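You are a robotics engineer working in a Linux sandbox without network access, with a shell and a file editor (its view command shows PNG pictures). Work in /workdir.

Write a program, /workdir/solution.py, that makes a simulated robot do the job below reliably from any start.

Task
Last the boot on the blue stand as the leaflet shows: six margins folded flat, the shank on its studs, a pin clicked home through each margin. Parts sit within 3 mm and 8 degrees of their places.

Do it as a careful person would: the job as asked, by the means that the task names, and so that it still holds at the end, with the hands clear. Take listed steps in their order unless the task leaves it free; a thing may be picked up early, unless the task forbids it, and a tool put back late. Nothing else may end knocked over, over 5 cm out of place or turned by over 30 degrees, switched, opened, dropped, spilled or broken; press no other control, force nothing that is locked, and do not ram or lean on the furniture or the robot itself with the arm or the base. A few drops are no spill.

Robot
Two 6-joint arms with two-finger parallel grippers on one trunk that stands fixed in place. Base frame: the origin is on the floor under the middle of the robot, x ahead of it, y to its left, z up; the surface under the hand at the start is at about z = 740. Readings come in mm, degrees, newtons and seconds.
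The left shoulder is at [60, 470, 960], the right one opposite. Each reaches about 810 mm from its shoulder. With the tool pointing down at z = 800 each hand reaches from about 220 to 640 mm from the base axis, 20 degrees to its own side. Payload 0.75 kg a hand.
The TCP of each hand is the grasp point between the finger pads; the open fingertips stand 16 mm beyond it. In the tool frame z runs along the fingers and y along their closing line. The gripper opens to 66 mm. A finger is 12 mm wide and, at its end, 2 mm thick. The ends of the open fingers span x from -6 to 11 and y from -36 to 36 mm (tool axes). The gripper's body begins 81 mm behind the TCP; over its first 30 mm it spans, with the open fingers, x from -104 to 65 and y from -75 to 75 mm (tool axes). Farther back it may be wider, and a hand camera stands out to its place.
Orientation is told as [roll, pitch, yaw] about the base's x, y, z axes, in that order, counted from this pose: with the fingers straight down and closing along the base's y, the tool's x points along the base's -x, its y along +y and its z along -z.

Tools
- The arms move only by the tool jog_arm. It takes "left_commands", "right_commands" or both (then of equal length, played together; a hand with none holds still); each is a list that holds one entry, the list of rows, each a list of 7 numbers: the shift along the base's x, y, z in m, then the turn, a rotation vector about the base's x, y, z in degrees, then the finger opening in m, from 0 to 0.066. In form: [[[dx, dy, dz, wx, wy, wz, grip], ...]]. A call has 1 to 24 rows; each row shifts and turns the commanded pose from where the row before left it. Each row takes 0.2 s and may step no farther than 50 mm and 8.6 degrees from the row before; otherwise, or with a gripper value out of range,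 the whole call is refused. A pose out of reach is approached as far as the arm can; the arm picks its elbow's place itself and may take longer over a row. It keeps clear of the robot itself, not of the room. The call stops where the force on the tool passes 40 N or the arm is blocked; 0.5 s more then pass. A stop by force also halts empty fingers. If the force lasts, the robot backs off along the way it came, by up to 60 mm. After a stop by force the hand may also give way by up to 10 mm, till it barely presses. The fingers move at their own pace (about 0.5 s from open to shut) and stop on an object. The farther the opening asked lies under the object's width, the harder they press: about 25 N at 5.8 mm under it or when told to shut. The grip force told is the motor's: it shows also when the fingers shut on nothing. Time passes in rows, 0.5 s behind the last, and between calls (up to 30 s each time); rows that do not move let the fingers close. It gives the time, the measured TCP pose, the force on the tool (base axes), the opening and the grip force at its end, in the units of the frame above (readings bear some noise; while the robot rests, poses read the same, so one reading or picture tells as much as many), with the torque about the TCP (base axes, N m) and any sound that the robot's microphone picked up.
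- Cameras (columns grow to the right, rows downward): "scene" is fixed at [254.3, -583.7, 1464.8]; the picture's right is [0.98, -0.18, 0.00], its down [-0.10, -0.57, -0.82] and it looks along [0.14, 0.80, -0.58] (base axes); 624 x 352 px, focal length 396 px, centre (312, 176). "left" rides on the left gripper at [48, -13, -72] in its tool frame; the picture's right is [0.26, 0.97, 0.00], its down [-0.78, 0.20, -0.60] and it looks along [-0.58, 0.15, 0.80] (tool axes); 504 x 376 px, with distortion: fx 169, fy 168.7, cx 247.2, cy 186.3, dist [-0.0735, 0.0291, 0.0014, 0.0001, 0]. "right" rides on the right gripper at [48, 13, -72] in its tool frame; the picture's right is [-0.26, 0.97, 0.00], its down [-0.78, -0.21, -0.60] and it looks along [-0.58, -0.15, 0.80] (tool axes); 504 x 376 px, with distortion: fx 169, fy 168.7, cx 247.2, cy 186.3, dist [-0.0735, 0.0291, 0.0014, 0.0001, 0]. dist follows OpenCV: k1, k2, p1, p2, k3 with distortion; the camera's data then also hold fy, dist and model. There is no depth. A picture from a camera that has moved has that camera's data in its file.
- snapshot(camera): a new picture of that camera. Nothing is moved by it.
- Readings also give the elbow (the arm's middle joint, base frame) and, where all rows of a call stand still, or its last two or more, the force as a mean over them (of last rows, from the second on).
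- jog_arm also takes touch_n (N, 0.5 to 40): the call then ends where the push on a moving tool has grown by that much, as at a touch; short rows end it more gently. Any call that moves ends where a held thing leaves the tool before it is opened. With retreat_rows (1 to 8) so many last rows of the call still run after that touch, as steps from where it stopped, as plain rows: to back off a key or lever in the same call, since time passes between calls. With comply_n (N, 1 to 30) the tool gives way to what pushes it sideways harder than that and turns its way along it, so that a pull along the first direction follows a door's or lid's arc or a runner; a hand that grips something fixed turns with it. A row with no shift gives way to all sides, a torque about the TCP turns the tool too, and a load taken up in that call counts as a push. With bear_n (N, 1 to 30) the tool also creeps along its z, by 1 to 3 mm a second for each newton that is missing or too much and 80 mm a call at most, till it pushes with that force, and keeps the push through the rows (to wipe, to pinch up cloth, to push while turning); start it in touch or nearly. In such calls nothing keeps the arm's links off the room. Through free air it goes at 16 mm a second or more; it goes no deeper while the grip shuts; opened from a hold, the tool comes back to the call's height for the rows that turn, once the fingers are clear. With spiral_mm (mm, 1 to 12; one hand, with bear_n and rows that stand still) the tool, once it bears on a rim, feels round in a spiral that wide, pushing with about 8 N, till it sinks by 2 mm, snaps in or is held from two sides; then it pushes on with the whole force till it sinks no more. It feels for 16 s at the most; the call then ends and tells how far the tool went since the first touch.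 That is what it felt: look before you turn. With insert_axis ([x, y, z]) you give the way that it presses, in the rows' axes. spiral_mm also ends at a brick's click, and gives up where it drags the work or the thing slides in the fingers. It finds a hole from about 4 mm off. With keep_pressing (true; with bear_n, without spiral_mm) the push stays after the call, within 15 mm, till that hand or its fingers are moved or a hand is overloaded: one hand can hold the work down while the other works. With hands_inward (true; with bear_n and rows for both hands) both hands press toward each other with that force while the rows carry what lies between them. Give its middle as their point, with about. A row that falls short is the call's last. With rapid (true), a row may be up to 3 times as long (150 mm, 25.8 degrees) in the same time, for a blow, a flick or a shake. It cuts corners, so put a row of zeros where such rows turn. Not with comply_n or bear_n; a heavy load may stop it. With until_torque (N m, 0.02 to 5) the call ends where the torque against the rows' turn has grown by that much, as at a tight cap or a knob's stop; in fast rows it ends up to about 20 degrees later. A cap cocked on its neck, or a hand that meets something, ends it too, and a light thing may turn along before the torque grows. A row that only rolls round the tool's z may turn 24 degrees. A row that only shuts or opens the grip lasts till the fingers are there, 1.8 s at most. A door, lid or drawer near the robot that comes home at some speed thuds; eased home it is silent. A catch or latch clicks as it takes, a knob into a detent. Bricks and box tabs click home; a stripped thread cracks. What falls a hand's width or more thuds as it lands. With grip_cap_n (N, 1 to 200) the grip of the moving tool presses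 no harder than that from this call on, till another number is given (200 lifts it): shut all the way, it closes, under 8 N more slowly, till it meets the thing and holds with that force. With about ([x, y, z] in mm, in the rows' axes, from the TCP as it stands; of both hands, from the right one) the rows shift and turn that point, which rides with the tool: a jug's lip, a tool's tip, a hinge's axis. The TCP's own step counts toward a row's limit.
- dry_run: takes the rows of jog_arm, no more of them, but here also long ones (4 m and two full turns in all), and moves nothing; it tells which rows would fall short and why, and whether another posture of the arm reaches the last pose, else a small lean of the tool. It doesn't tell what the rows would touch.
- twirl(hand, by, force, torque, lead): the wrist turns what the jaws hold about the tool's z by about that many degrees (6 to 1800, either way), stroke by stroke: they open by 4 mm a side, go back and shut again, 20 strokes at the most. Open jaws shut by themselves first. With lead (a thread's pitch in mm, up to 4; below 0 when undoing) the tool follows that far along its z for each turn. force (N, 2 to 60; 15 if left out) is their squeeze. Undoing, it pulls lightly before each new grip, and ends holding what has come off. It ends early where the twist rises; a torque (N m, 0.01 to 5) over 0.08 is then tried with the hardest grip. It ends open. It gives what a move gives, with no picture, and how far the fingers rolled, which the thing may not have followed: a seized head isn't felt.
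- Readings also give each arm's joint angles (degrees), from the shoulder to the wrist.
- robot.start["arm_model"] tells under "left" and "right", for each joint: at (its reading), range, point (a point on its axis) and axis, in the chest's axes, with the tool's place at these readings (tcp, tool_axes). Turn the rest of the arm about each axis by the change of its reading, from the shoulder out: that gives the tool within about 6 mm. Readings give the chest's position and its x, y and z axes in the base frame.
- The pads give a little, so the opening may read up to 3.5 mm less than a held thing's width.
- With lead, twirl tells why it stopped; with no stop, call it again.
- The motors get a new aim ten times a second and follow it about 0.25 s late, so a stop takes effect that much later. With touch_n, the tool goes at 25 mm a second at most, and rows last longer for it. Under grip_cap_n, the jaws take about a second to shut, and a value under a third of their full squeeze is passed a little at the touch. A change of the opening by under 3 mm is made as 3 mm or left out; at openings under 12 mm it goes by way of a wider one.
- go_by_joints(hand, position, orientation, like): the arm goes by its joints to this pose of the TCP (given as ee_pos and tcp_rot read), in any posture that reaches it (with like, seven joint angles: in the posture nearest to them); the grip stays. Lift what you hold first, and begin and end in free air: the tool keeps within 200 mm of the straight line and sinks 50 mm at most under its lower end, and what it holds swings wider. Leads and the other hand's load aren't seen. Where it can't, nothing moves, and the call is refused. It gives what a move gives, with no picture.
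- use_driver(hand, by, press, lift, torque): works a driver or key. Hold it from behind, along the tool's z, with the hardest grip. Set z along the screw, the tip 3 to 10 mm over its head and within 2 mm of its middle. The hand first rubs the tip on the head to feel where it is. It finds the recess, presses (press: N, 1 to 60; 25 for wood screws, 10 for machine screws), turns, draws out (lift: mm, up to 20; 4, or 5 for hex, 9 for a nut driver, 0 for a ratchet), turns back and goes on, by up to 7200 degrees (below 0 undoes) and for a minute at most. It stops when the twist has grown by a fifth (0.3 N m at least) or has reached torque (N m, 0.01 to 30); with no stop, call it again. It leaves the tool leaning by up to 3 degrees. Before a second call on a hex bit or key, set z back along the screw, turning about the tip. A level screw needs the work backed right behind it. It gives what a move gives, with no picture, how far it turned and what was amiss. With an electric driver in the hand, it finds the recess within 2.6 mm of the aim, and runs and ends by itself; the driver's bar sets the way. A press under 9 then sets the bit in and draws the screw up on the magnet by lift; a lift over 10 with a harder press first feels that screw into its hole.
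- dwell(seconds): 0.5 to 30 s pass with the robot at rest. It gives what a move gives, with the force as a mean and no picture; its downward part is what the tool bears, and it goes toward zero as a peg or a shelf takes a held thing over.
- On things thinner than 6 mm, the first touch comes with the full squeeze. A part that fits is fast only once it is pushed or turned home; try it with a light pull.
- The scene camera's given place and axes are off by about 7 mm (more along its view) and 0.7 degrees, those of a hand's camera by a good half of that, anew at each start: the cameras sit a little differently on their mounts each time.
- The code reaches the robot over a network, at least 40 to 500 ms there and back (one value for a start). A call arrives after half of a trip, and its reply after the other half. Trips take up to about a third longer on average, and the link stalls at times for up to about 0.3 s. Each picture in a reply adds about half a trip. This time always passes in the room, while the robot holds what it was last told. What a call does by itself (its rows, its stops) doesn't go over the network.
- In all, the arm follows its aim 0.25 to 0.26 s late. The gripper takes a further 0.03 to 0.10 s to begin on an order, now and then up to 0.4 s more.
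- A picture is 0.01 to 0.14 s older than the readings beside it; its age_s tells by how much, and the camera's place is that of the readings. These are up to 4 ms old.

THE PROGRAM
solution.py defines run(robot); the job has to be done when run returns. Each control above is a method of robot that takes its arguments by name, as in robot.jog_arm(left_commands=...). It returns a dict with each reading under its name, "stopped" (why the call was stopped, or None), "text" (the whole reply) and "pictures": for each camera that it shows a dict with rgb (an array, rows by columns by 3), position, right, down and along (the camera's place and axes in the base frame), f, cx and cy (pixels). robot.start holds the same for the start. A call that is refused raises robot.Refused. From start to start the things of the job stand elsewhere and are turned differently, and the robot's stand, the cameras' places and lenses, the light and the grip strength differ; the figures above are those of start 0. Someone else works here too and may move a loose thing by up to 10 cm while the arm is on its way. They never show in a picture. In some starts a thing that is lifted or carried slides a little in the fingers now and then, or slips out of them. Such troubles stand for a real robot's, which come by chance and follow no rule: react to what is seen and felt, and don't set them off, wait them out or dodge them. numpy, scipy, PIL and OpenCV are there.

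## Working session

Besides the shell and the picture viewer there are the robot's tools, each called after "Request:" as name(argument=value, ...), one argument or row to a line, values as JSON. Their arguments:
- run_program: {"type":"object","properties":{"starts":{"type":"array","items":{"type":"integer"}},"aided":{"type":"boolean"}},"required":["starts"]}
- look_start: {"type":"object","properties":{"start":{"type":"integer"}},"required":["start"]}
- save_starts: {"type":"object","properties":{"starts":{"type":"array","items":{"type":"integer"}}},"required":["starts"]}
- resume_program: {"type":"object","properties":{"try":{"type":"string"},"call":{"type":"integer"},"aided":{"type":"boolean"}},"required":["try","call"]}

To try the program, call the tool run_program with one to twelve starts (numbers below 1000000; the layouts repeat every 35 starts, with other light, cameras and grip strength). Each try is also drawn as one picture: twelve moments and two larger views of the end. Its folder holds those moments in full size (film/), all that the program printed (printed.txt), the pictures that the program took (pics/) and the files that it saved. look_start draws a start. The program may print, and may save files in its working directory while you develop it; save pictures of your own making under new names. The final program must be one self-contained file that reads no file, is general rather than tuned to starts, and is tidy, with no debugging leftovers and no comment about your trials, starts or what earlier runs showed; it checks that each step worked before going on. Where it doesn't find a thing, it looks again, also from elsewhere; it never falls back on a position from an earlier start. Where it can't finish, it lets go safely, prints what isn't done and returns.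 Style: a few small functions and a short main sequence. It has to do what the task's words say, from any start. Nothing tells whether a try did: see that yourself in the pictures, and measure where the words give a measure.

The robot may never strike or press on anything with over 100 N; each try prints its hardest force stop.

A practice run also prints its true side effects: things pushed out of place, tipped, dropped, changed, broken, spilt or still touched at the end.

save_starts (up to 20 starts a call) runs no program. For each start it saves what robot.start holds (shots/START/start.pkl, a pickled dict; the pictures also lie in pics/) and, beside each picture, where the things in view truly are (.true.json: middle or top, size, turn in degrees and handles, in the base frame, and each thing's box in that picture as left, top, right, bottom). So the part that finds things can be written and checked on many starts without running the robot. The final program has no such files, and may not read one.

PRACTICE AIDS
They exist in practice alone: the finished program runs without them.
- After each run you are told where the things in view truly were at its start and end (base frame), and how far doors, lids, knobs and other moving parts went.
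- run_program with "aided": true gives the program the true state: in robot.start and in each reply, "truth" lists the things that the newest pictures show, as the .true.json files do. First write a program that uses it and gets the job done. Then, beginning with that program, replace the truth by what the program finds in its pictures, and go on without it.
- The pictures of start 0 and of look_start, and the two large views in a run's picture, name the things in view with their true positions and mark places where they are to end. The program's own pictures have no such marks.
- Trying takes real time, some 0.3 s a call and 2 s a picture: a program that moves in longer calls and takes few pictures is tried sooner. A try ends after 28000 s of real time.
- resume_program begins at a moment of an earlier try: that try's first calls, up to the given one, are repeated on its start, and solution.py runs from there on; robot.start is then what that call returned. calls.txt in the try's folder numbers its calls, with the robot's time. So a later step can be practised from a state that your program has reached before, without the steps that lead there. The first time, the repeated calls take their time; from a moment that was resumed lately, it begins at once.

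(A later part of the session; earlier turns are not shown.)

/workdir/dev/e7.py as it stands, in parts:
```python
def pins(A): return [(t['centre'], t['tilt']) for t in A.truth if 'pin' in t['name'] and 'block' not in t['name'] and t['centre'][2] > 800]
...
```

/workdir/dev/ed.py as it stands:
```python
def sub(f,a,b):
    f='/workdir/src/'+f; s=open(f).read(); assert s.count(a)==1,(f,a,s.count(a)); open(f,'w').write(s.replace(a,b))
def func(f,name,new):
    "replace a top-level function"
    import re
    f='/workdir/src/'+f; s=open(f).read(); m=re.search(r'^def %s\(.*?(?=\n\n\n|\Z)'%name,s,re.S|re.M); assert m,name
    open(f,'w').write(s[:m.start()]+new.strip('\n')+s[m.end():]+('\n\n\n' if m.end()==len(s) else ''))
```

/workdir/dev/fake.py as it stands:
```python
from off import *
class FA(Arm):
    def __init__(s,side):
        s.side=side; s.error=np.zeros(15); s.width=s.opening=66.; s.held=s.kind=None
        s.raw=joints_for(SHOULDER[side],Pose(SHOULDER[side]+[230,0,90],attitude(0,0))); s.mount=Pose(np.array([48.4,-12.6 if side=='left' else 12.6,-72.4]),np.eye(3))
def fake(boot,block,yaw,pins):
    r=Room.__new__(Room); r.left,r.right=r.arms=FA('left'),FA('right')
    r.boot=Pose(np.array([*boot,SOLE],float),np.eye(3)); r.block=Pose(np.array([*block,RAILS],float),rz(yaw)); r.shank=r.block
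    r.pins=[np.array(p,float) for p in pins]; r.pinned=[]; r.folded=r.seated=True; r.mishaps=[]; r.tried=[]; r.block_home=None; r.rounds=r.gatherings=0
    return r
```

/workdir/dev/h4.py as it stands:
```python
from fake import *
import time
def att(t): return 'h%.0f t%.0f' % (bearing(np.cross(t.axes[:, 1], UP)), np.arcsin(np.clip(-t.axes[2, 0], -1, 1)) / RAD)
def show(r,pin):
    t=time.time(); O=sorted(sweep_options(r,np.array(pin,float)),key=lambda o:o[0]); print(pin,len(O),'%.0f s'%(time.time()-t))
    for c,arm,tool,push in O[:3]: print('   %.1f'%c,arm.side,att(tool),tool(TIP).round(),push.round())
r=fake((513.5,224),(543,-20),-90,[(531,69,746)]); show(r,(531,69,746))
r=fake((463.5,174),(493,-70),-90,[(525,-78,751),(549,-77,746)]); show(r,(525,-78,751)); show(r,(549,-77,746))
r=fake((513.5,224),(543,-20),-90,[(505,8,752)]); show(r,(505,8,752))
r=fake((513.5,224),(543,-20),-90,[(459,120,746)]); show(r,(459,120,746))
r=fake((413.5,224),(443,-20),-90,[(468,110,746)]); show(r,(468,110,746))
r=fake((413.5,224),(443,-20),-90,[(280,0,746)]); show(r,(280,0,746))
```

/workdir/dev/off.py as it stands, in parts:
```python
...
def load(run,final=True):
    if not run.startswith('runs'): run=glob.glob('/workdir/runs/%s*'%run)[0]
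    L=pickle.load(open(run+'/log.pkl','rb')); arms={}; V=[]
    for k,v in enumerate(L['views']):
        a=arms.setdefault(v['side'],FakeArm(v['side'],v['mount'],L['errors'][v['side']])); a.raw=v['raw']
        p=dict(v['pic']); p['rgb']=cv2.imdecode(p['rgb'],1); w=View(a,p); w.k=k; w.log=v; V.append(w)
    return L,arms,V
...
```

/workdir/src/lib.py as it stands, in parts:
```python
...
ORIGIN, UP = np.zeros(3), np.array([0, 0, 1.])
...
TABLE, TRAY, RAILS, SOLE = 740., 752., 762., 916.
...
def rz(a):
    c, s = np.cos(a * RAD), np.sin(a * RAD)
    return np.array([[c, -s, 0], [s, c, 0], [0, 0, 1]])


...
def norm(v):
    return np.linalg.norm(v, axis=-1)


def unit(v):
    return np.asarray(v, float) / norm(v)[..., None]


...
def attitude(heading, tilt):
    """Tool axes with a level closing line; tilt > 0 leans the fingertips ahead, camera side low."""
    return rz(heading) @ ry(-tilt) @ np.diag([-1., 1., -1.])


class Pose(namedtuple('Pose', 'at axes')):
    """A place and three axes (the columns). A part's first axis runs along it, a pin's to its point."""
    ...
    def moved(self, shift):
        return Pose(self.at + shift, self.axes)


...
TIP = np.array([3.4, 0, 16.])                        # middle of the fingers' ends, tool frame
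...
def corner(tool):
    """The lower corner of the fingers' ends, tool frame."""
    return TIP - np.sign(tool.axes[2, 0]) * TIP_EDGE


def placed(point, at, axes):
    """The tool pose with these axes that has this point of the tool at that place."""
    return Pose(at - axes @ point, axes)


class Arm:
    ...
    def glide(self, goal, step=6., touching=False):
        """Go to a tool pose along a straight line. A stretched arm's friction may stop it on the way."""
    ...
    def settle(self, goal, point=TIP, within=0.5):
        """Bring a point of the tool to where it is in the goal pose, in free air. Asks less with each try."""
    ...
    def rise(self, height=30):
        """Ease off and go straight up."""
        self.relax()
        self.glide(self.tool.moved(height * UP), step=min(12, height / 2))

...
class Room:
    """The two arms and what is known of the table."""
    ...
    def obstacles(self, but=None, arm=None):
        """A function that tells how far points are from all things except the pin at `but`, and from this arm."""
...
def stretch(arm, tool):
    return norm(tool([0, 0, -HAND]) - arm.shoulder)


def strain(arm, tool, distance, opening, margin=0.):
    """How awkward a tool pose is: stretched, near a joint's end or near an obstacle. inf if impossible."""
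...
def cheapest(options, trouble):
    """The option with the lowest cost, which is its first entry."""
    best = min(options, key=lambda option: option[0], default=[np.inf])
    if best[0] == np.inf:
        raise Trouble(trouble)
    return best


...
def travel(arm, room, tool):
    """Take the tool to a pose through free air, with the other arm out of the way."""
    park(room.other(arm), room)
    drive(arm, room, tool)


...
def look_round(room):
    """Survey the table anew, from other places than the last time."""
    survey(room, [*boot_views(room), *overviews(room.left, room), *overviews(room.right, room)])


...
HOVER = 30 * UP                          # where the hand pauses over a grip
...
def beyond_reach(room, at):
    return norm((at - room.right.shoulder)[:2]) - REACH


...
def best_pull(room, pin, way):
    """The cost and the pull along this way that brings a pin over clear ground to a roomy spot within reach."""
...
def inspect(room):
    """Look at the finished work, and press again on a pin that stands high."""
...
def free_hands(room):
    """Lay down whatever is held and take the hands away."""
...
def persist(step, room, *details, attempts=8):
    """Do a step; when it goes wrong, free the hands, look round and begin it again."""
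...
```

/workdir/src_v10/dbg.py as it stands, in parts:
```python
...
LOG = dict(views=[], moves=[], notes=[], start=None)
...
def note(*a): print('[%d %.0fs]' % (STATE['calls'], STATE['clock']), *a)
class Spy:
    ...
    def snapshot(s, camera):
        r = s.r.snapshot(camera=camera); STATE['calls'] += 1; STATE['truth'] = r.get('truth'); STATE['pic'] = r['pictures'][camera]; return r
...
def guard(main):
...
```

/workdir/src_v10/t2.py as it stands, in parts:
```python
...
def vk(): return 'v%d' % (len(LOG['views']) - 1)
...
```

```bash
cd /workdir/dev && cat > h5.py <<'E'
from fake import *
r=fake((513.5,224),(543,-20),-90,[(531,69,746)]); pin=r.pins[0]; ev,d=r.obstacles(),r.obstacles(but=pin)
for arm,hs,ts in ((r.left,(-180,-170,-160,0,10,20),(-55,-45,-35,35,45,55)),(r.right,(20,30,40,50,60),(35,45,55))):
  for h in hs:
    for t in ts:
        ax=attitude(h,t); out=[]
        for b in (28,22,16):
            tool=placed(corner(Pose(ORIGIN,ax)),[531+b,67,743],ax)
            out.append([strain(arm,tool,ev,7),strain(arm,tool,d,7),strain(arm,tool.moved(HOVER),d,7),strain(arm,tool.moved([-50,0,0]),d,7),strain(arm,tool.moved([-100,0,0]),d,7)])
        if np.min(np.array(out)[:,1])<np.inf: print(arm.side,h,t,round(stretch(arm,tool)),*[np.round(o) for o in out])
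print(best_pull(r,pin,np.array([-1.,0,0])))
E
python3 h5.py
```

```text
left -180 -45 528 [14. 14. inf  6.  0.] [12. 12. inf  6.  0.] [13. 10. inf  6.  0.]
left -170 -45 550 [inf inf inf  6.  0.] [inf inf inf  6.  0.] [20. 13. inf  6.  0.]
left 10 45 552 [inf inf inf 13.  0.] [23. 23. inf 11.  0.] [24. 21. inf  9.  0.]
left 10 55 544 [17. 16. inf  6.  0.] [17. 15. inf  5.  0.] [32. 15.  6.  5.  0.]
left 20 45 575 [23. 23. inf 10.  0.] [19. 19. inf  9.  0.] [23. 16. inf  7.  0.]
right 40 45 583 [inf inf 11.  9.  3.] [inf inf  9.  9.  3.] [28. 17.  7.  9.  3.]
right 50 45 581 [inf inf 10. 10. 12.] [18. 18.  8. 10. 13.] [27. 15.  7. 11. 14.]
right 60 45 585 [inf inf 14.  7.  9.] [inf inf 10.  7. 10.] [29. 16.  8.  7. 12.]
(np.float64(39.365306122448985), array([-110.,    0.,    0.]))
```

```bash
cd /workdir/dev && cat > e14.py <<'E'
from ed import *
func('p6_handle.py','sweep_options','''
def sweep_options(room, pin):
    """Cost, arm, the tool pose that has the fingertips just over the table behind a pin, and the push from there."""
    everything, distance, floor = room.obstacles(), room.obstacles(but=pin), np.r_[pin[:2], TABLE + 3]
    holds = [(arm, placed(corner(Pose(ORIGIN, attitude(*hold))), floor, attitude(*hold)), (hold[1] / 30) ** 2)
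             for arm in room.arms for hold in product(range(-180, 180, 10), range(-55, 56, 10))]
    holds.sort(key=lambda hold: strain(hold[0], hold[1].moved(3 * UP), distance, 7) + hold[2])
    for track in map(rz, range(0, 360, 15)):
        worth, pull = best_pull(room, pin, track[:, 0])
        for (arm, tool, slant), behind, aside in product(holds[:30], (28, 22, 17), (-4, 0, 4)):
            back = track @ [-behind, aside, 0]
            start, push = tool.moved(back), pull + (behind - 12) * track[:, 0]
            if distance(floor + back + np.linspace(0, push, 20)).min() > 2.9:
                cost = max(strain(arm, start.moved(shift), everything, 7) for shift in (ORIGIN, HOVER / 2, HOVER + push / 2))
                cost += max(strain(arm, start.moved(shift), distance, 7) for shift in np.linspace(push / 4, push, 4))
                yield worth + cost + slant + (aside / 2) ** 2 + ((28 - behind) / 4) ** 2, arm, start, push
''')
func('p6_handle.py','sweep','''
def sweep(room, pin):
    """Push a pin away from what it lies against, with the fingers nearly shut."""
    _, arm, tool, push = cheapest(sweep_options(room, pin), 'no hand gets behind the pin')
    arm.opening = 7.
    travel(arm, room, tool.moved(HOVER + push / 2))
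    arm.glide(tool.moved(HOVER / 2 + push / 6))
    arm.glide(tool.moved(HOVER / 2))
    arm.settle(tool.moved(HOVER / 2), within=1.)
    arm.glide(tool, step=3, touching=True)
    arm.glide(tool.moved(push), step=2, touching=True)
    arm.rise()
''')
E
python3 e14.py && cd .. && cat src/p[0-9]*.py > src/lib.py && cd dev && python3 h4.py
```

```text
(531, 69, 746) 480 1 s
   67.2 left h10 t55 [562.  65. 747.] [-126.    0.    0.]
   67.3 right h40 t45 [556.  67. 746.] [-120.    0.    0.]
   68.3 left h10 t55 [556.  65. 747.] [-120.    0.    0.]
(525, -78, 751) 180 1 s
   39.0 right h40 t25 [532. -53. 745.] [  -0. -120.    0.]
   39.6 right h50 t25 [532. -53. 745.] [  -0. -120.    0.]
   40.3 right h30 t25 [533. -54. 745.] [  -0. -120.    0.]
(549, -77, 746) 3300 5 s
   2.8 right h60 t35 [ 551. -102.  746.] [ 0. 56.  0.]
   2.8 right h60 t35 [537. -49. 746.] [ 28. -48.   0.]
   2.8 right h60 t35 [544. -46. 746.] [ 14. -54.   0.]
(505, 8, 752) 0 1 s
(459, 120, 746) 630 1 s
   38.3 left h0 t55 [464. 142. 747.] [-21. -77.   0.]
   39.4 left h10 t55 [464. 143. 747.] [-21. -77.   0.]
   41.3 left h20 t55 [463. 143. 747.] [-21. -77.   0.]
(468, 110, 746) 630 1 s
   inf left h-130 t45 [462.  79. 746.] [ 27. 102.   0.]
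   inf left h-130 t45 [464.  85. 746.] [26. 97.  0.]
   inf left h-130 t45 [465.  90. 746.] [25. 92.  0.]
(280, 0, 746) 6480 9 s
   0.4 right h-60 t-5 [297. -16. 743.] [-40.  40.   0.]
   0.4 left h-50 t5 [303.  16. 743.] [-40. -40.   0.]
   0.4 left h-40 t5 [304.  17. 743.] [-40. -40.   0.]
```

```bash
cd /workdir && head -30 src/t3.py; echo ......; head -30 src/t6.py; sed -n '660,672p' runs/049_start1057/calls.txt | tr '\n' ';'
```

```text
_rise = Arm.rise
def rise(s, height=30):
    if s.held and s.kind.name == 'shank' and s.side == 'right':
        end = max(s.held(SHANK.ends), key=lambda p: p[2]); note('stroke ended', s.tool(end).round(1), 'q', s.q.round(1))
    _rise(s, height)
    if s.held and s.kind.name == 'shank' and s.side == 'right':
        s.robot.snapshot(camera='left'); T = STATE['truth']; s.snap(); T = (T or []) + (STATE['truth'] or [])
        note(vk(), {(t['name'][-5:], tuple(t['centre']), t['yaw'], t['tilt']) for t in T if ('lasting pin' in t['name'] and t['centre'][0] > 500 and t['centre'][1] > -70) or 'shank' in t['name'] or 'block' in t['name']}, 'est', ps(s.tool * s.held))
Arm.rise = rise
_ch = cheapest
def cheapest(o, t):
    r = _ch(o, t)
    if 'rake' in t: note('plan', t, '%.1f' % r[0], att(r[1]), r[1].at.round(), r[2:])
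    return r
def main(robot):
    room = Room(robot)
    persist(prepare, room, attempts=3)
    note('stranded', stranded_pins(room))
    persist(rake_in, room, attempts=4)
    free_hands(room); note('DONE')
run = guard(main)
......


# experiment: does a to-and-fro push tell a seated shank from one on the stud tips?
def true_shank(arm):
    arm.snap(); T = [t for t in STATE['truth'] or [] if 'shank' in t['name']]
    return '%s z%.0f t%s' % (vk(), T[0]['centre'][2], T[0]['tilt']) if T else '-'
def trial(room):
    arm = room.left
    fetch(room, SHANK, locate_shank(room, room.shank))
    _, berth = easiest_berth(room, arm.kind, arm.held)
    home = berth(arm.held.at); along, across = room.boot.axes[:, 1], room.boot.axes[:, 0]
    travel(arm, room, berth.moved(27 * UP))
    look_at_hold(arm)
    note('EXP hold', att(berth), arm.held.at.round(1), 'corner %.1f' % (berth(corner(berth))[2] - SOLE))
    for a, b in ((0, 0), (3, 0), (-3, 0), (0, 2.5), (0, -2.5), (1.5, 1.5), (-1.5, -1.5), (-1.5, 1.5), (1.5, -1.5), (0, 0)):
        point = arm.held.at
        over = placed(point, home + a * along + b * across + 9 * UP, berth.axes)
        arm.glide(over.moved(UP), step=4); arm.settle(over, point, 0.7)
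        arm.glide(placed(point, over(point) - 5 * UP, arm.tool.axes), step=2, touching=True)
        d = arm.touch(point, 5.) - home[2]
        t0 = true_shank(arm); at = [arm.tool(point) - home]
        for s in (1, -1, 1):
            arm.press(5 * s * along - 4 * UP, point, ahead=1.); at.append(arm.tool(point) - home)
        t1 = true_shank(arm)
        note('EXP', (a, b), 'd%.1f' % d, t0, '|', ' '.join('%.1f,%.1f,%.1f' % (p @ along, p @ across, p[2]) for p in at), '|', t1, 'w%.1f' % arm.width)
        arm.rise(7); check_hold(arm); look_at_hold(arm)
def main(robot):
    room = Room(robot)
    persist(prepare, room, attempts=3)
    persist(fold_side, room, [0, 1, 2]); persist(fold_side, room, [3, 4, 5]); room.folded = True
660 1200.2 s jog_arm;661 1200.3 s snapshot;662 1201.6 s jog_arm;663 1203.4 s jog_arm;664 1204.4 s jog_arm;665 1206.2 s jog_arm;666 1211.7 s jog_arm;667 1213.0 s jog_arm;668 1217.1 s jog_arm;669 1217.2 s snapshot;670 1221.5 s jog_arm;671 1221.6 s snapshot;672 1224.8 s jog_arm;
```

```bash
cd /workdir/dev && cat > e15.py <<'E'
from ed import *
sub('p6_handle.py','''    arm.glide(tool.moved(HOVER / 2 + push / 6))
''','')
sub('p6_handle.py','''                cost = max(strain(arm, start.moved(shift), everything, 7) for shift in (ORIGIN, HOVER / 2, HOVER + push / 2))
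''','''                descent = [*np.linspace(HOVER + push / 2, HOVER / 2, 3), ORIGIN]
                cost = max(strain(arm, start.moved(shift), everything, 7) for shift in descent)
''')
E
python3 e15.py; cd .. && cat > src/t8.py <<'E'


# resume harness: restore the calibration and go on with the pins
_ch2 = cheapest
def cheapest(o, t):
    r = _ch2(o, t)
    if 'behind' in t: note('plan sweep %.1f' % r[0], r[1].side, att(r[2]), r[2](TIP).round(), r[3].round())
    return r
_sweep = sweep
def sweep(room, pin):
    _sweep(room, pin); note('swept from', pin.round())
def restored(robot, start, pinned):
    S = pickle.load(open('/workdir/runs/%s/state.pkl' % start, 'rb')); pics = {}
    for side in ('left', 'right'): r = robot.r.snapshot(camera=side); pics.update(r['pictures'])
    robot.start = dict(robot.start, pictures=pics); room = Room(robot)
    for a, e, g, m in zip(room.arms, S['errors'], S['greys'], S['mounts']): a.error, a.greys, a.mount = e, list(g), Pose(*m)
    room.boot, room.block = Pose(*S['boot']), Pose(*S['block']); room.shank = room.block; room.folded = room.seated = True; room.pinned = list(pinned)
    return room
def finish(room):
    try:
        look_round(room)
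        while len(room.pinned) < 6: persist(set_pin, room, attempts=12)
        inspect(room)
    except Trouble as e: note('STOPPED', e)
    free_hands(room); LOG['boot'] = tuple(room.boot); note('DONE' if len(room.pinned) == 6 else 'NOT DONE')
E
cat > src/t9.py <<'E'
run = guard(lambda robot: finish(restored(robot, '052_start1074', [3, 4, 5, 0])))
E
./mk.sh src/t2.py src/t8.py src/t9.py; cd dev; python3 h4.py | head -4
```

```text
(531, 69, 746) 480 1 s
   67.2 left h10 t55 [562.  65. 747.] [-126.    0.    0.]
   67.3 right h40 t45 [556.  67. 746.] [-120.    0.    0.]
   68.3 left h10 t55 [556.  65. 747.] [-120.    0.    0.]
```

Request:
resume_program(
  try="051_start1074",
  call=488,
  aided=true,
)

```text
start 1074: the program ran to its end; ended at 1292 s after 220 calls; force stops 0; side effects: none; picture: runs/053_start1074/film.png
truly, at the start (base frame, mm): steel shank middle [493.0, -70.0, 762.0], turned -90.0 degrees; red lasting pin middle [376.0, 90.0, 746.0], turned 14.0 degrees; red lasting pin middle [525.0, -78.0, 751.0], turned -30.0 degrees; red lasting pin middle [555.0, -149.0, 746.0], turned -50.0 degrees; red lasting pin middle [421.0, -202.0, 746.0], turned -106.0 degrees; red lasting pin middle [328.0, -112.0, 746.0], turned 100.0 degrees; near waist margin middle [430.0, 174.0, 926.0], turned to 75.9 degrees (shut 0.0, open 80.0); near ball margin middle [424.0, 121.0, 926.0], turned to 77.9 degrees (shut 0.0, open 80.0); near heel margin middle [434.0, 227.0, 926.0], turned to 77.1 degrees (shut 0.0, open 80.0); far waist margin middle [496.0, 174.0, 926.0], turned to 74.1 degrees (shut 0.0, open 80.0); far heel margin middle [492.0, 227.0, 926.0], turned to 74.5 degrees (shut 0.0, open 80.0); far ball margin middle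 [500.0, 121.0, 926.0], turned to 76.6 degrees (shut 0.0, open 80.0); pin block middle [448.0, -70.0, 750.0], turned -90.0 degrees; orange heel lift middle [460.0, -320.0, 744.0], turned -88.0 degrees; brown heel lift middle [369.0, -410.0, 744.0], turned -100.0 degrees; black top piece middle [548.0, -320.0, 744.0], turned -98.0 degrees
truly, at the end (base frame, mm): steel shank middle [463.0, 193.0, 919.0], turned -90.0 degrees; red lasting pin middle [487.0, 174.0, 923.0], turned 91.0 degrees; red lasting pin middle [483.0, 227.0, 923.0], turned 79.0 degrees; red lasting pin middle [439.0, 174.0, 923.0], turned 75.0 degrees; red lasting pin middle [443.0, 227.0, 923.0], turned 79.0 degrees; red lasting pin middle [434.0, 121.0, 923.0], turned 100.0 degrees; red lasting pin middle [490.0, 121.0, 923.0], turned 56.0 degrees; near heel margin middle [441.0, 227.0, 917.0], turned to -0.0 degrees (shut 0.0, open 80.0); brown heel lift middle [369.0, -410.0, 744.0], turned -100.0 degrees; press bar middle [338.0, -595.0, 746.0], turned -90.0 degrees; far heel margin middle [485.0, 227.0, 917.0], turned to -0.0 degrees (shut 0.0, open 80.0); near waist margin middle [437.0, 173.0, 917.0], turned to -0.0 degrees (shut 0.0, open 80.0); far waist margin middle [489.0, 173.0, 917.0], turned to -0.0 degrees (shut 0.0, open 80.0); orange heel lift middle [460.0, -320.0, 744.0], turned -88.0 degrees; near ball margin middle [432.0, 121.0, 917.0], turned to -0.0 degrees (shut 0.0, open 80.0); cream heel lift middle [550.0, -410.0, 744.0], turned -100.0 degrees
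truly, parts that move: near waist margin turns from 0 (shut) to 80 (open) degrees: 75.9 at the start, -0 to 75.9 on the way, -0 at the end; near ball margin turns from 0 (shut) to 80 (open) degrees: 77.9 at the start, -0 to 77.9 on the way, -0 at the end; near heel margin turns from 0 (shut) to 80 (open) degrees: 77.1 at the start, -0 to 77.1 on the way, -0 at the end; far waist margin turns from 0 (shut) to 80 (open) degrees: 74.1 at the start, -0 to 74.1 on the way, -0 at the end; far heel margin turns from 0 (shut) to 80 (open) degrees: 74.5 at the start, -0 to 74.5 on the way, -0 at the end; far ball margin turns from 0 (shut) to 80 (open) degrees: 76.6 at the start, -0 to 76.6 on the way, -0 at the end
UE [444.0, 228.0, 953.0] y79.0 t1
[200 1262s] spot_pin v43 by [ 0.5 -0.   0. ] at [435.6 229.1 926.9] TRUE [443.0, 227.0, 928.0] y79.0 t1
[202 1265s] TEXT ['heard: snap']
[203 1266s] click_in grip True CLICK  from [0. 0. 0.] 15:0.4,0.3,-1.3 18:0.1,0.3,-5.5
[203 1266s]   depth -1.6
[203 1266s] pin_sinks True h-90 t53 from [0.  0.5] to [0.3 0.7] 6:7.4 9:5.1 12:3.9 15:3.1 18:-1.0 18:-1.1
[212 1280s] final [[20.6, 52.5, 12.4], [23.7, -0.1, 12.5], [-19.9, 52.3, 13.3], [-24.1, -0.2, 12.5], [-28.5, -55.4, 10.5], [26.6, -52.0, 13.3]]
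[218 1292s] DONE
[218 1292s] END real 741 s, cpu 14 s, 47 pictures
```

```bash
cd /workdir && grep '^\[' runs/053_start1074/printed.txt | grep -v 'touch\|best_shank' | cut -c1-190 | head -40; cat > src/t9.py <<'E'
run = guard(lambda robot: finish(restored(robot, '052_start1057', [3, 4, 5, 0, 1])))
E
./mk.sh src/t2.py src/t8.py src/t9.py
```

```text
[28 937s] survey v12 shank [489.8 -68.1 762. ] y-90 e0 block [489.2 -68.1 762. ] y-89 e0 pins [[529.0, -74.0, 749.0], [548.0, -66.0, 745.0]]
[34 956s] locate_pin v14 [525.1 -76.9 751.1] y161 e21 shaft [0.01, 0.0, 0.41, 0.0] TRUE [525.0, -78.0, 752.0] y-28.0 t112
[36 959s] spot_pin v15 by [ 0.2 -0.  -0.1] 
[50 973s] take right h6 t25 w10.6 held [ 1.9 -0.  12.8] a-48 TRUE [525.0, -78.0, 752.0] y-28.0 t112
[57 989s] lay_down right h100 t48 [340.2 116.7 746. ] y-80 e0
[65 1013s] locate_pin v17 [338.  120.2 744.6] y-80 e0 shaft [0.02, 0.01, 0.18, 0.14] TRUE [345.0, 113.0, 746.0] y-169.0 t90
[68 1021s] spot_pin v18 by [ 1.  -0.2  0. ] 
[78 1033s] take left h100 t-35 w10.6 held [ 2.2  0.  11.3] a36 TRUE [345.0, 113.0, 746.0] y-169.0 t90
[82 1046s] spot_pin v19 by [ 0.5 -0.   0. ] at [434.9 177.7 953.2] TRUE [442.0, 175.0, 954.0] y74.0 t2
[92 1056s] spot_pin v20 by [ 0.2 -0.5 -0. ] at [431.1 177.1 926.8] TRUE [439.0, 174.0, 927.0] y75.0 t1
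[96 1061s] TEXT ['heard: snap']
[97 1062s] click_in grip True CLICK  from [0. 0. 0.] 15:0.5,0.2,-1.0 18:0.7,0.1,-1.4 21:0.7,0.1,-1.9 24:0.5,0.1,-5.3
[97 1062s]   depth -1.6
[97 1062s] pin_sinks True h-89 t54 from [-0.4  0.1] to [0.2 0.9] 6:7.2 9:4.8 12:3.7 15:3.0 18:2.6 21:2.1 24:-1.3 21:-1.4
[107 1086s]   TROUBLE in locate_pin a pin is not plain to see
[140 1146s] survey v35 shank [489.8 -68.1 762. ] y-90 e0 block [483.4 -66.9 762. ] y-90 e0 pins [[583.0, -71.0, 747.0]]
[146 1165s] locate_pin v37 [583.1 -71.1 747.5] y-91 e0 shaft [0.0, 0.0, 0.29, 0.65] TRUE [588.0, -80.0, 746.0] y-2.0 t90
[148 1169s] spot_pin v38 by [ 0.3 -0.   0. ] 
[155 1178s] take right h77 t55 w10.6 held [ 2.6  0.  13.7] a-55 TRUE [588.0, -80.0, 746.0] y-2.0 t90
[162 1192s] lay_down right h100 t55 [340.3 116.1 746. ] y-80 e0
[170 1217s] locate_pin v40 [338.9 120.8 744.8] y-80 e0 shaft [0.01, 0.0, 0.15, 0.1] TRUE [346.0, 114.0, 746.0] y-170.0 t90
[173 1224s] spot_pin v41 by [ 0.8 -0.   0. ] 
[184 1237s] take left h100 t-35 w10.6 held [ 2.1  0.  11.3] a36 TRUE [346.0, 114.0, 746.0] y-170.0 t90
[188 1250s] spot_pin v42 by [-0.   0.2 -0. ] at [437.  230.1 952.6] TRUE [444.0, 228.0, 953.0] y79.0 t1
[200 1262s] spot_pin v43 by [ 0.5 -0.   0. ] at [435.6 229.1 926.9] TRUE [443.0, 227.0, 928.0] y79.0 t1
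[202 1265s] TEXT ['heard: snap']
[203 1266s] click_in grip True CLICK  from [0. 0. 0.] 15:0.4,0.3,-1.3 18:0.1,0.3,-5.5
[203 1266s]   depth -1.6
[203 1266s] pin_sinks True h-90 t53 from [0.  0.5] to [0.3 0.7] 6:7.4 9:5.1 12:3.9 15:3.1 18:-1.0 18:-1.1
[212 1280s] final [[20.6, 52.5, 12.4], [23.7, -0.1, 12.5], [-19.9, 52.3, 13.3], [-24.1, -0.2, 12.5], [-28.5, -55.4, 10.5], [26.6, -52.0, 13.3]]
[218 1292s] DONE
[218 1292s] END real 741 s, cpu 14 s, 47 pictures
```

Request:
resume_program(
  try="049_start1057",
  call=668,
  aided=true,
)

```text
start 1057: the program ran to its end; ended at 1640 s after 214 calls; force stops 0; side effects: none; picture: runs/054_start1057/film.png
truly, at the start (base frame, mm): steel shank middle [543.0, -20.0, 762.0], turned -90.0 degrees; red lasting pin middle [425.0, 85.0, 746.0], turned 159.0 degrees; red lasting pin middle [505.0, 37.0, 750.0], turned 152.0 degrees; red lasting pin middle [582.0, -171.0, 746.0], turned 27.0 degrees; red lasting pin middle [402.0, -119.0, 746.0], turned -115.0 degrees; red lasting pin middle [338.0, 95.0, 746.0], turned -78.0 degrees; red lasting pin middle [466.0, -105.0, 746.0], turned -136.0 degrees; near ball margin middle [474.0, 171.0, 926.0], turned to 77.9 degrees (shut 0.0, open 80.0); near waist margin middle [480.0, 224.0, 926.0], turned to 75.9 degrees (shut 0.0, open 80.0); near heel margin middle [484.0, 277.0, 926.0], turned to 77.1 degrees (shut 0.0, open 80.0); far ball margin middle [550.0, 171.0, 926.0], turned to 76.6 degrees (shut 0.0, open 80.0); far waist margin middle [546.0, 224.0, 926.0], turned to 74.1 degrees (shut 0.0, open 80.0); far heel margin middle [542.0, 277.0, 926.0], turned to 74.5 degrees (shut 0.0, open 80.0); pin block middle [498.0, -20.0, 750.0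], turned -90.0 degrees
truly, at the end (base frame, mm): steel shank middle [513.0, 243.0, 919.0], turned -89.0 degrees; red lasting pin middle [533.0, 277.0, 923.0], turned 75.0 degrees; red lasting pin middle [493.0, 277.0, 923.0], turned 148.0 degrees; red lasting pin middle [489.0, 224.0, 923.0], turned 82.0 degrees; red lasting pin middle [537.0, 224.0, 923.0], turned 99.0 degrees; red lasting pin middle [540.0, 171.0, 923.0], turned 97.0 degrees; red lasting pin middle [484.0, 171.0, 923.0], turned 105.0 degrees; near heel margin middle [491.0, 277.0, 917.0], turned to -0.0 degrees (shut 0.0, open 80.0); far heel margin middle [535.0, 277.0, 917.0], turned to -0.0 degrees (shut 0.0, open 80.0); near waist margin middle [487.0, 223.0, 917.0], turned to -0.0 degrees (shut 0.0, open 80.0); press bar middle [388.0, -545.0, 746.0], turned -90.0 degrees; far waist margin middle [539.0, 223.0, 917.0], turned to -0.0 degrees (shut 0.0, open 80.0); near ball margin middle [482.0, 171.0, 917.0], turned to -0.0 degrees (shut 0.0, open 80.0); brown heel lift middle [419.0, -360.0, 744.0], turned -100.0 degrees; far ball margin middle [543.0, 171.0, 917.0], turned to -0.0 degrees (shut 0.0, open 80.0)
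truly, parts that move: near ball margin turns from 0 (shut) to 80 (open) degrees: 77.9 at the start, -0 to 77.9 on the way, -0 at the end; near waist margin turns from 0 (shut) to 80 (open) degrees: 75.9 at the start, -0 to 75.9 on the way, -0 at the end; near heel margin turns from 0 (shut) to 80 (open) degrees: 77.1 at the start, -0 to 77.1 on the way, -0 at the end; far ball margin turns from 0 (shut) to 80 (open) degrees: 76.6 at the start, -0 to 76.6 on the way, -0 at the end; far waist margin turns from 0 (shut) to 80 (open) degrees: 74.1 at the start, -0 to 74.1 on the way, -0 at the end; far heel margin turns from 0 (shut) to 80 (open) degrees: 74.5 at the start, -0 to 74.5 on the way, -0 at the end
494.0, 275.0, 956.0] y147.0 t0
[195 1612s] spot_pin v66 by [ 0.3 -0.5  0. ] at [492.8 284.9 925.9] TRUE [493.0, 277.0, 927.0] y148.0 t2
[197 1615s] TEXT ['heard: snap']
[198 1616s] click_in grip True CLICK  from [0. 0. 0.] 15:0.1,0.0,-0.3 18:0.3,0.3,-3.8
[198 1616s]   depth -1.0
[198 1616s] pin_sinks True h-89 t54 from [-0.3  0.5] to [0.1 1. ] 6:7.2 9:4.3 12:3.0 15:2.8 18:-0.6 18:-0.7
[207 1630s] final [[23.8, -0.4, 12.1], [20.3, 52.2, 11.8], [-24.0, -1.0, 12.1], [-20.0, 52.4, 12.4], [-28.8, -55.0, 11.5], [26.9, -53.0, 12.3]]
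[212 1640s] DONE
[212 1640s] END real 842 s, cpu 18 s, 70 pictures
```

```bash
cd /workdir && cp final_v3.py solution.py; grep '^\[' runs/054_start1057/printed.txt | grep -v 'touch\|best_shank' | cut -c1-190 | head -24; python3 dev/follow.py 054_start1057 '[480,66,746]' 90 0 900 330
```

```text
[28 1267s] survey v12 shank [547.6 -12.6 762. ] y-90 e0 block [547.6 -12.6 762. ] y-90 e0 pins [[528.0, 76.0, 747.0]]
[32 1280s] cheapest cost 12.2 (the left camera gets no view)
[35 1290s] cheapest cost 13.3 (the left camera gets no view)
[38 1301s] cheapest cost 17.4 (the left camera gets no view)
[40 1304s] cheapest cost 18.2 (the left camera gets no view)
[42 1308s]   TROUBLE in locate_pin a pin is not plain to see
[74 1364s] survey v30 shank [547.6 -12.6 762. ] y-90 e0 block [547.6 -12.6 762. ] y-90 e0 pins [[527.0, 76.0, 748.0]]
[78 1378s] cheapest cost 12.1 (the left camera gets no view)
[81 1388s] cheapest cost 13.4 (the left camera gets no view)
[84 1399s] cheapest cost 17.7 (the left camera gets no view)
[86 1402s] cheapest cost 18.0 (the left camera gets no view)
[88 1405s]   TROUBLE in locate_pin a pin is not plain to see
[109 1443s] cheapest cost 12.3 (the left camera gets no view)
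[121 1464s] survey v48 shank [547.6 -12.6 762. ] y-90 e0 block [547.6 -12.6 762. ] y-90 e0 pins [[528.0, 77.0, 747.0]]
[121 1464s] cheapest cost 61.0 (no hand gets behind the pin)
[121 1464s] plan sweep 61.0 left h20 t45 [554.  74. 746.] [-120.    0.    0.]
[132 1500s] swept from [528.  77. 747.]
[132 1500s]   TROUBLE in set_pin a pin has been swept to open ground
[165 1561s] survey v61 shank [547.6 -12.6 762. ] y-90 e0 block [547.6 -12.6 762. ] y-90 e0 pins [[416.0, 70.0, 747.0]]
[171 1579s] locate_pin v63 [416.2  70.1 747.1] y23 e0 shaft [0.0, 0.03, 0.0, 0.0, 0.0, 0.04, 0.0, 0.0, 0.0, 0.0, 0.0, 0.0, 0.0, 0.0, 0.0, 0.04, 0.0, 0.0, 0.0, 0.05, 0.0, 0.0, 0.0, 0.0, 0.0, 
[173 1584s] spot_pin v64 by [-0.  -0.3  0. ] 
[184 1596s] take left h-157 t-35 w11.6 held [ 4.7 -0.  13.3] a35 TRUE [419.0, 65.0, 746.0] y112.0 t90
[187 1604s] spot_pin v65 by [-0.3 -0.3  0. ] at [494.1 283.3 955.6] TRUE [494.0, 275.0, 956.0] y147.0 t0
[195 1612s] spot_pin v66 by [ 0.3 -0.5  0. ] at [492.8 284.9 925.9] TRUE [493.0, 277.0, 927.0] y148.0 t2
26
```

View /workdir/v/a.png

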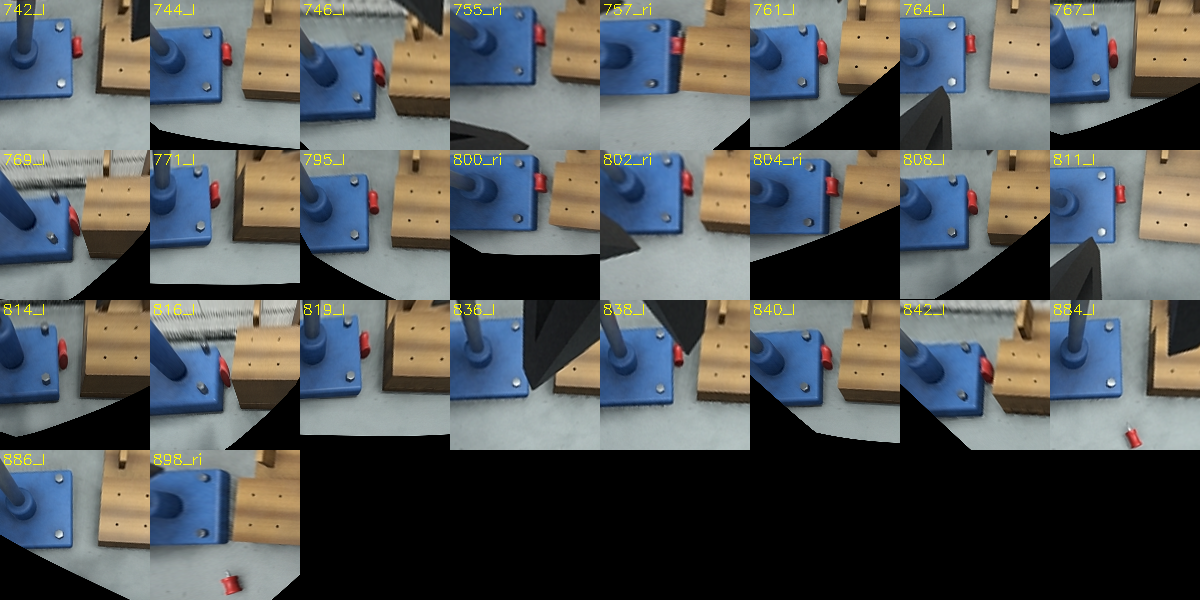

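```bash
cd /workdir && cat > src/t10.py <<'E'


# stress harness: make awkward heaps of pins first, then do the job
def shove(room, pin, pull):
    global sweep_options
    keep = sweep_options
    def options(room, pin):
        ev, floor, way = room.obstacles(), np.r_[pin[:2], TABLE + 3], unit(pull)
        d = room.obstacles(but=pin)
        for arm, h, t in product(room.arms, range(-180, 180, 20), range(-35, 46, 20)):
            ax = attitude(h, t); start = placed(corner(Pose(ORIGIN, ax)), floor - 28 * way, ax); push = pull + 15 * way
            yield max(strain(arm, start.moved(s), ev, 7) for s in (ORIGIN, HOVER / 2, HOVER + push / 2)) + strain(arm, start.moved(push - 6 * way), d, 7) + (t / 20) ** 2, arm, start, push
    sweep_options = options
    try: sweep(room, pin); return True
    except Trouble: return False
    finally: sweep_options = keep
def mess(room):
    used = []
    def free(): return [p for p in room.pins if p[2] < 749 and beyond_reach(room, p) < 60 and not any(norm(p - u) < 25 for u in used)]
    def clear(a, pull): return room.obstacles(but=a)(np.r_[a[:2], TABLE + 9] + np.linspace(-30 * unit(pull), pull - 16 * unit(pull), 15)).min() > 8
    for n in range(2):
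        pairs = sorted(((norm(a - b), i, j) for i, a in enumerate(free()) for j, b in enumerate(free()) if i != j and 30 < norm(a - b) < 170 and clear(a, (b - a) * [1, 1, 0] - 8 * unit(b - a))))
        F = free()
        for _, i, j in pairs[:3]:
            a, b = F[i], F[j]
            if shove(room, a, (b - a) * [1, 1, 0] * (1 - 13 / norm(b - a))): used += [a, b]; note('MESS pair', a.round(), b.round()); break
        look_round(room)
    for a in free()[:3]:
        d = room.obstacles(but=a); rays = [(L, k) for k in range(0, 360, 15) for L in range(20, 130, 2) if d(np.r_[a[:2], TABLE + 5.9][None] + L * rz(k)[:, 0])[0] < 5.5 and not any(norm(a + L * rz(k)[:, 0] - p) < 25 for p in room.pins if p is not a)]
        if rays:
            L, k = min(rays)
            if shove(room, a, (L - 2) * rz(k)[:, 0]): note('MESS wall', a.round(), L, k)
    look_round(room)
    T = {tuple(t['centre']): t['yaw'] for v in LOG['views'][-13:] for t in v['truth'] or [] if 'lasting pin' in t['name']}; note('MESS truth', vk(), T)
_prepare = prepare
def prepare(room): _prepare(room); mess(room)
E
./mk.sh src/t2.py src/t8.py src/t10.py
```

```text
(no output)
```

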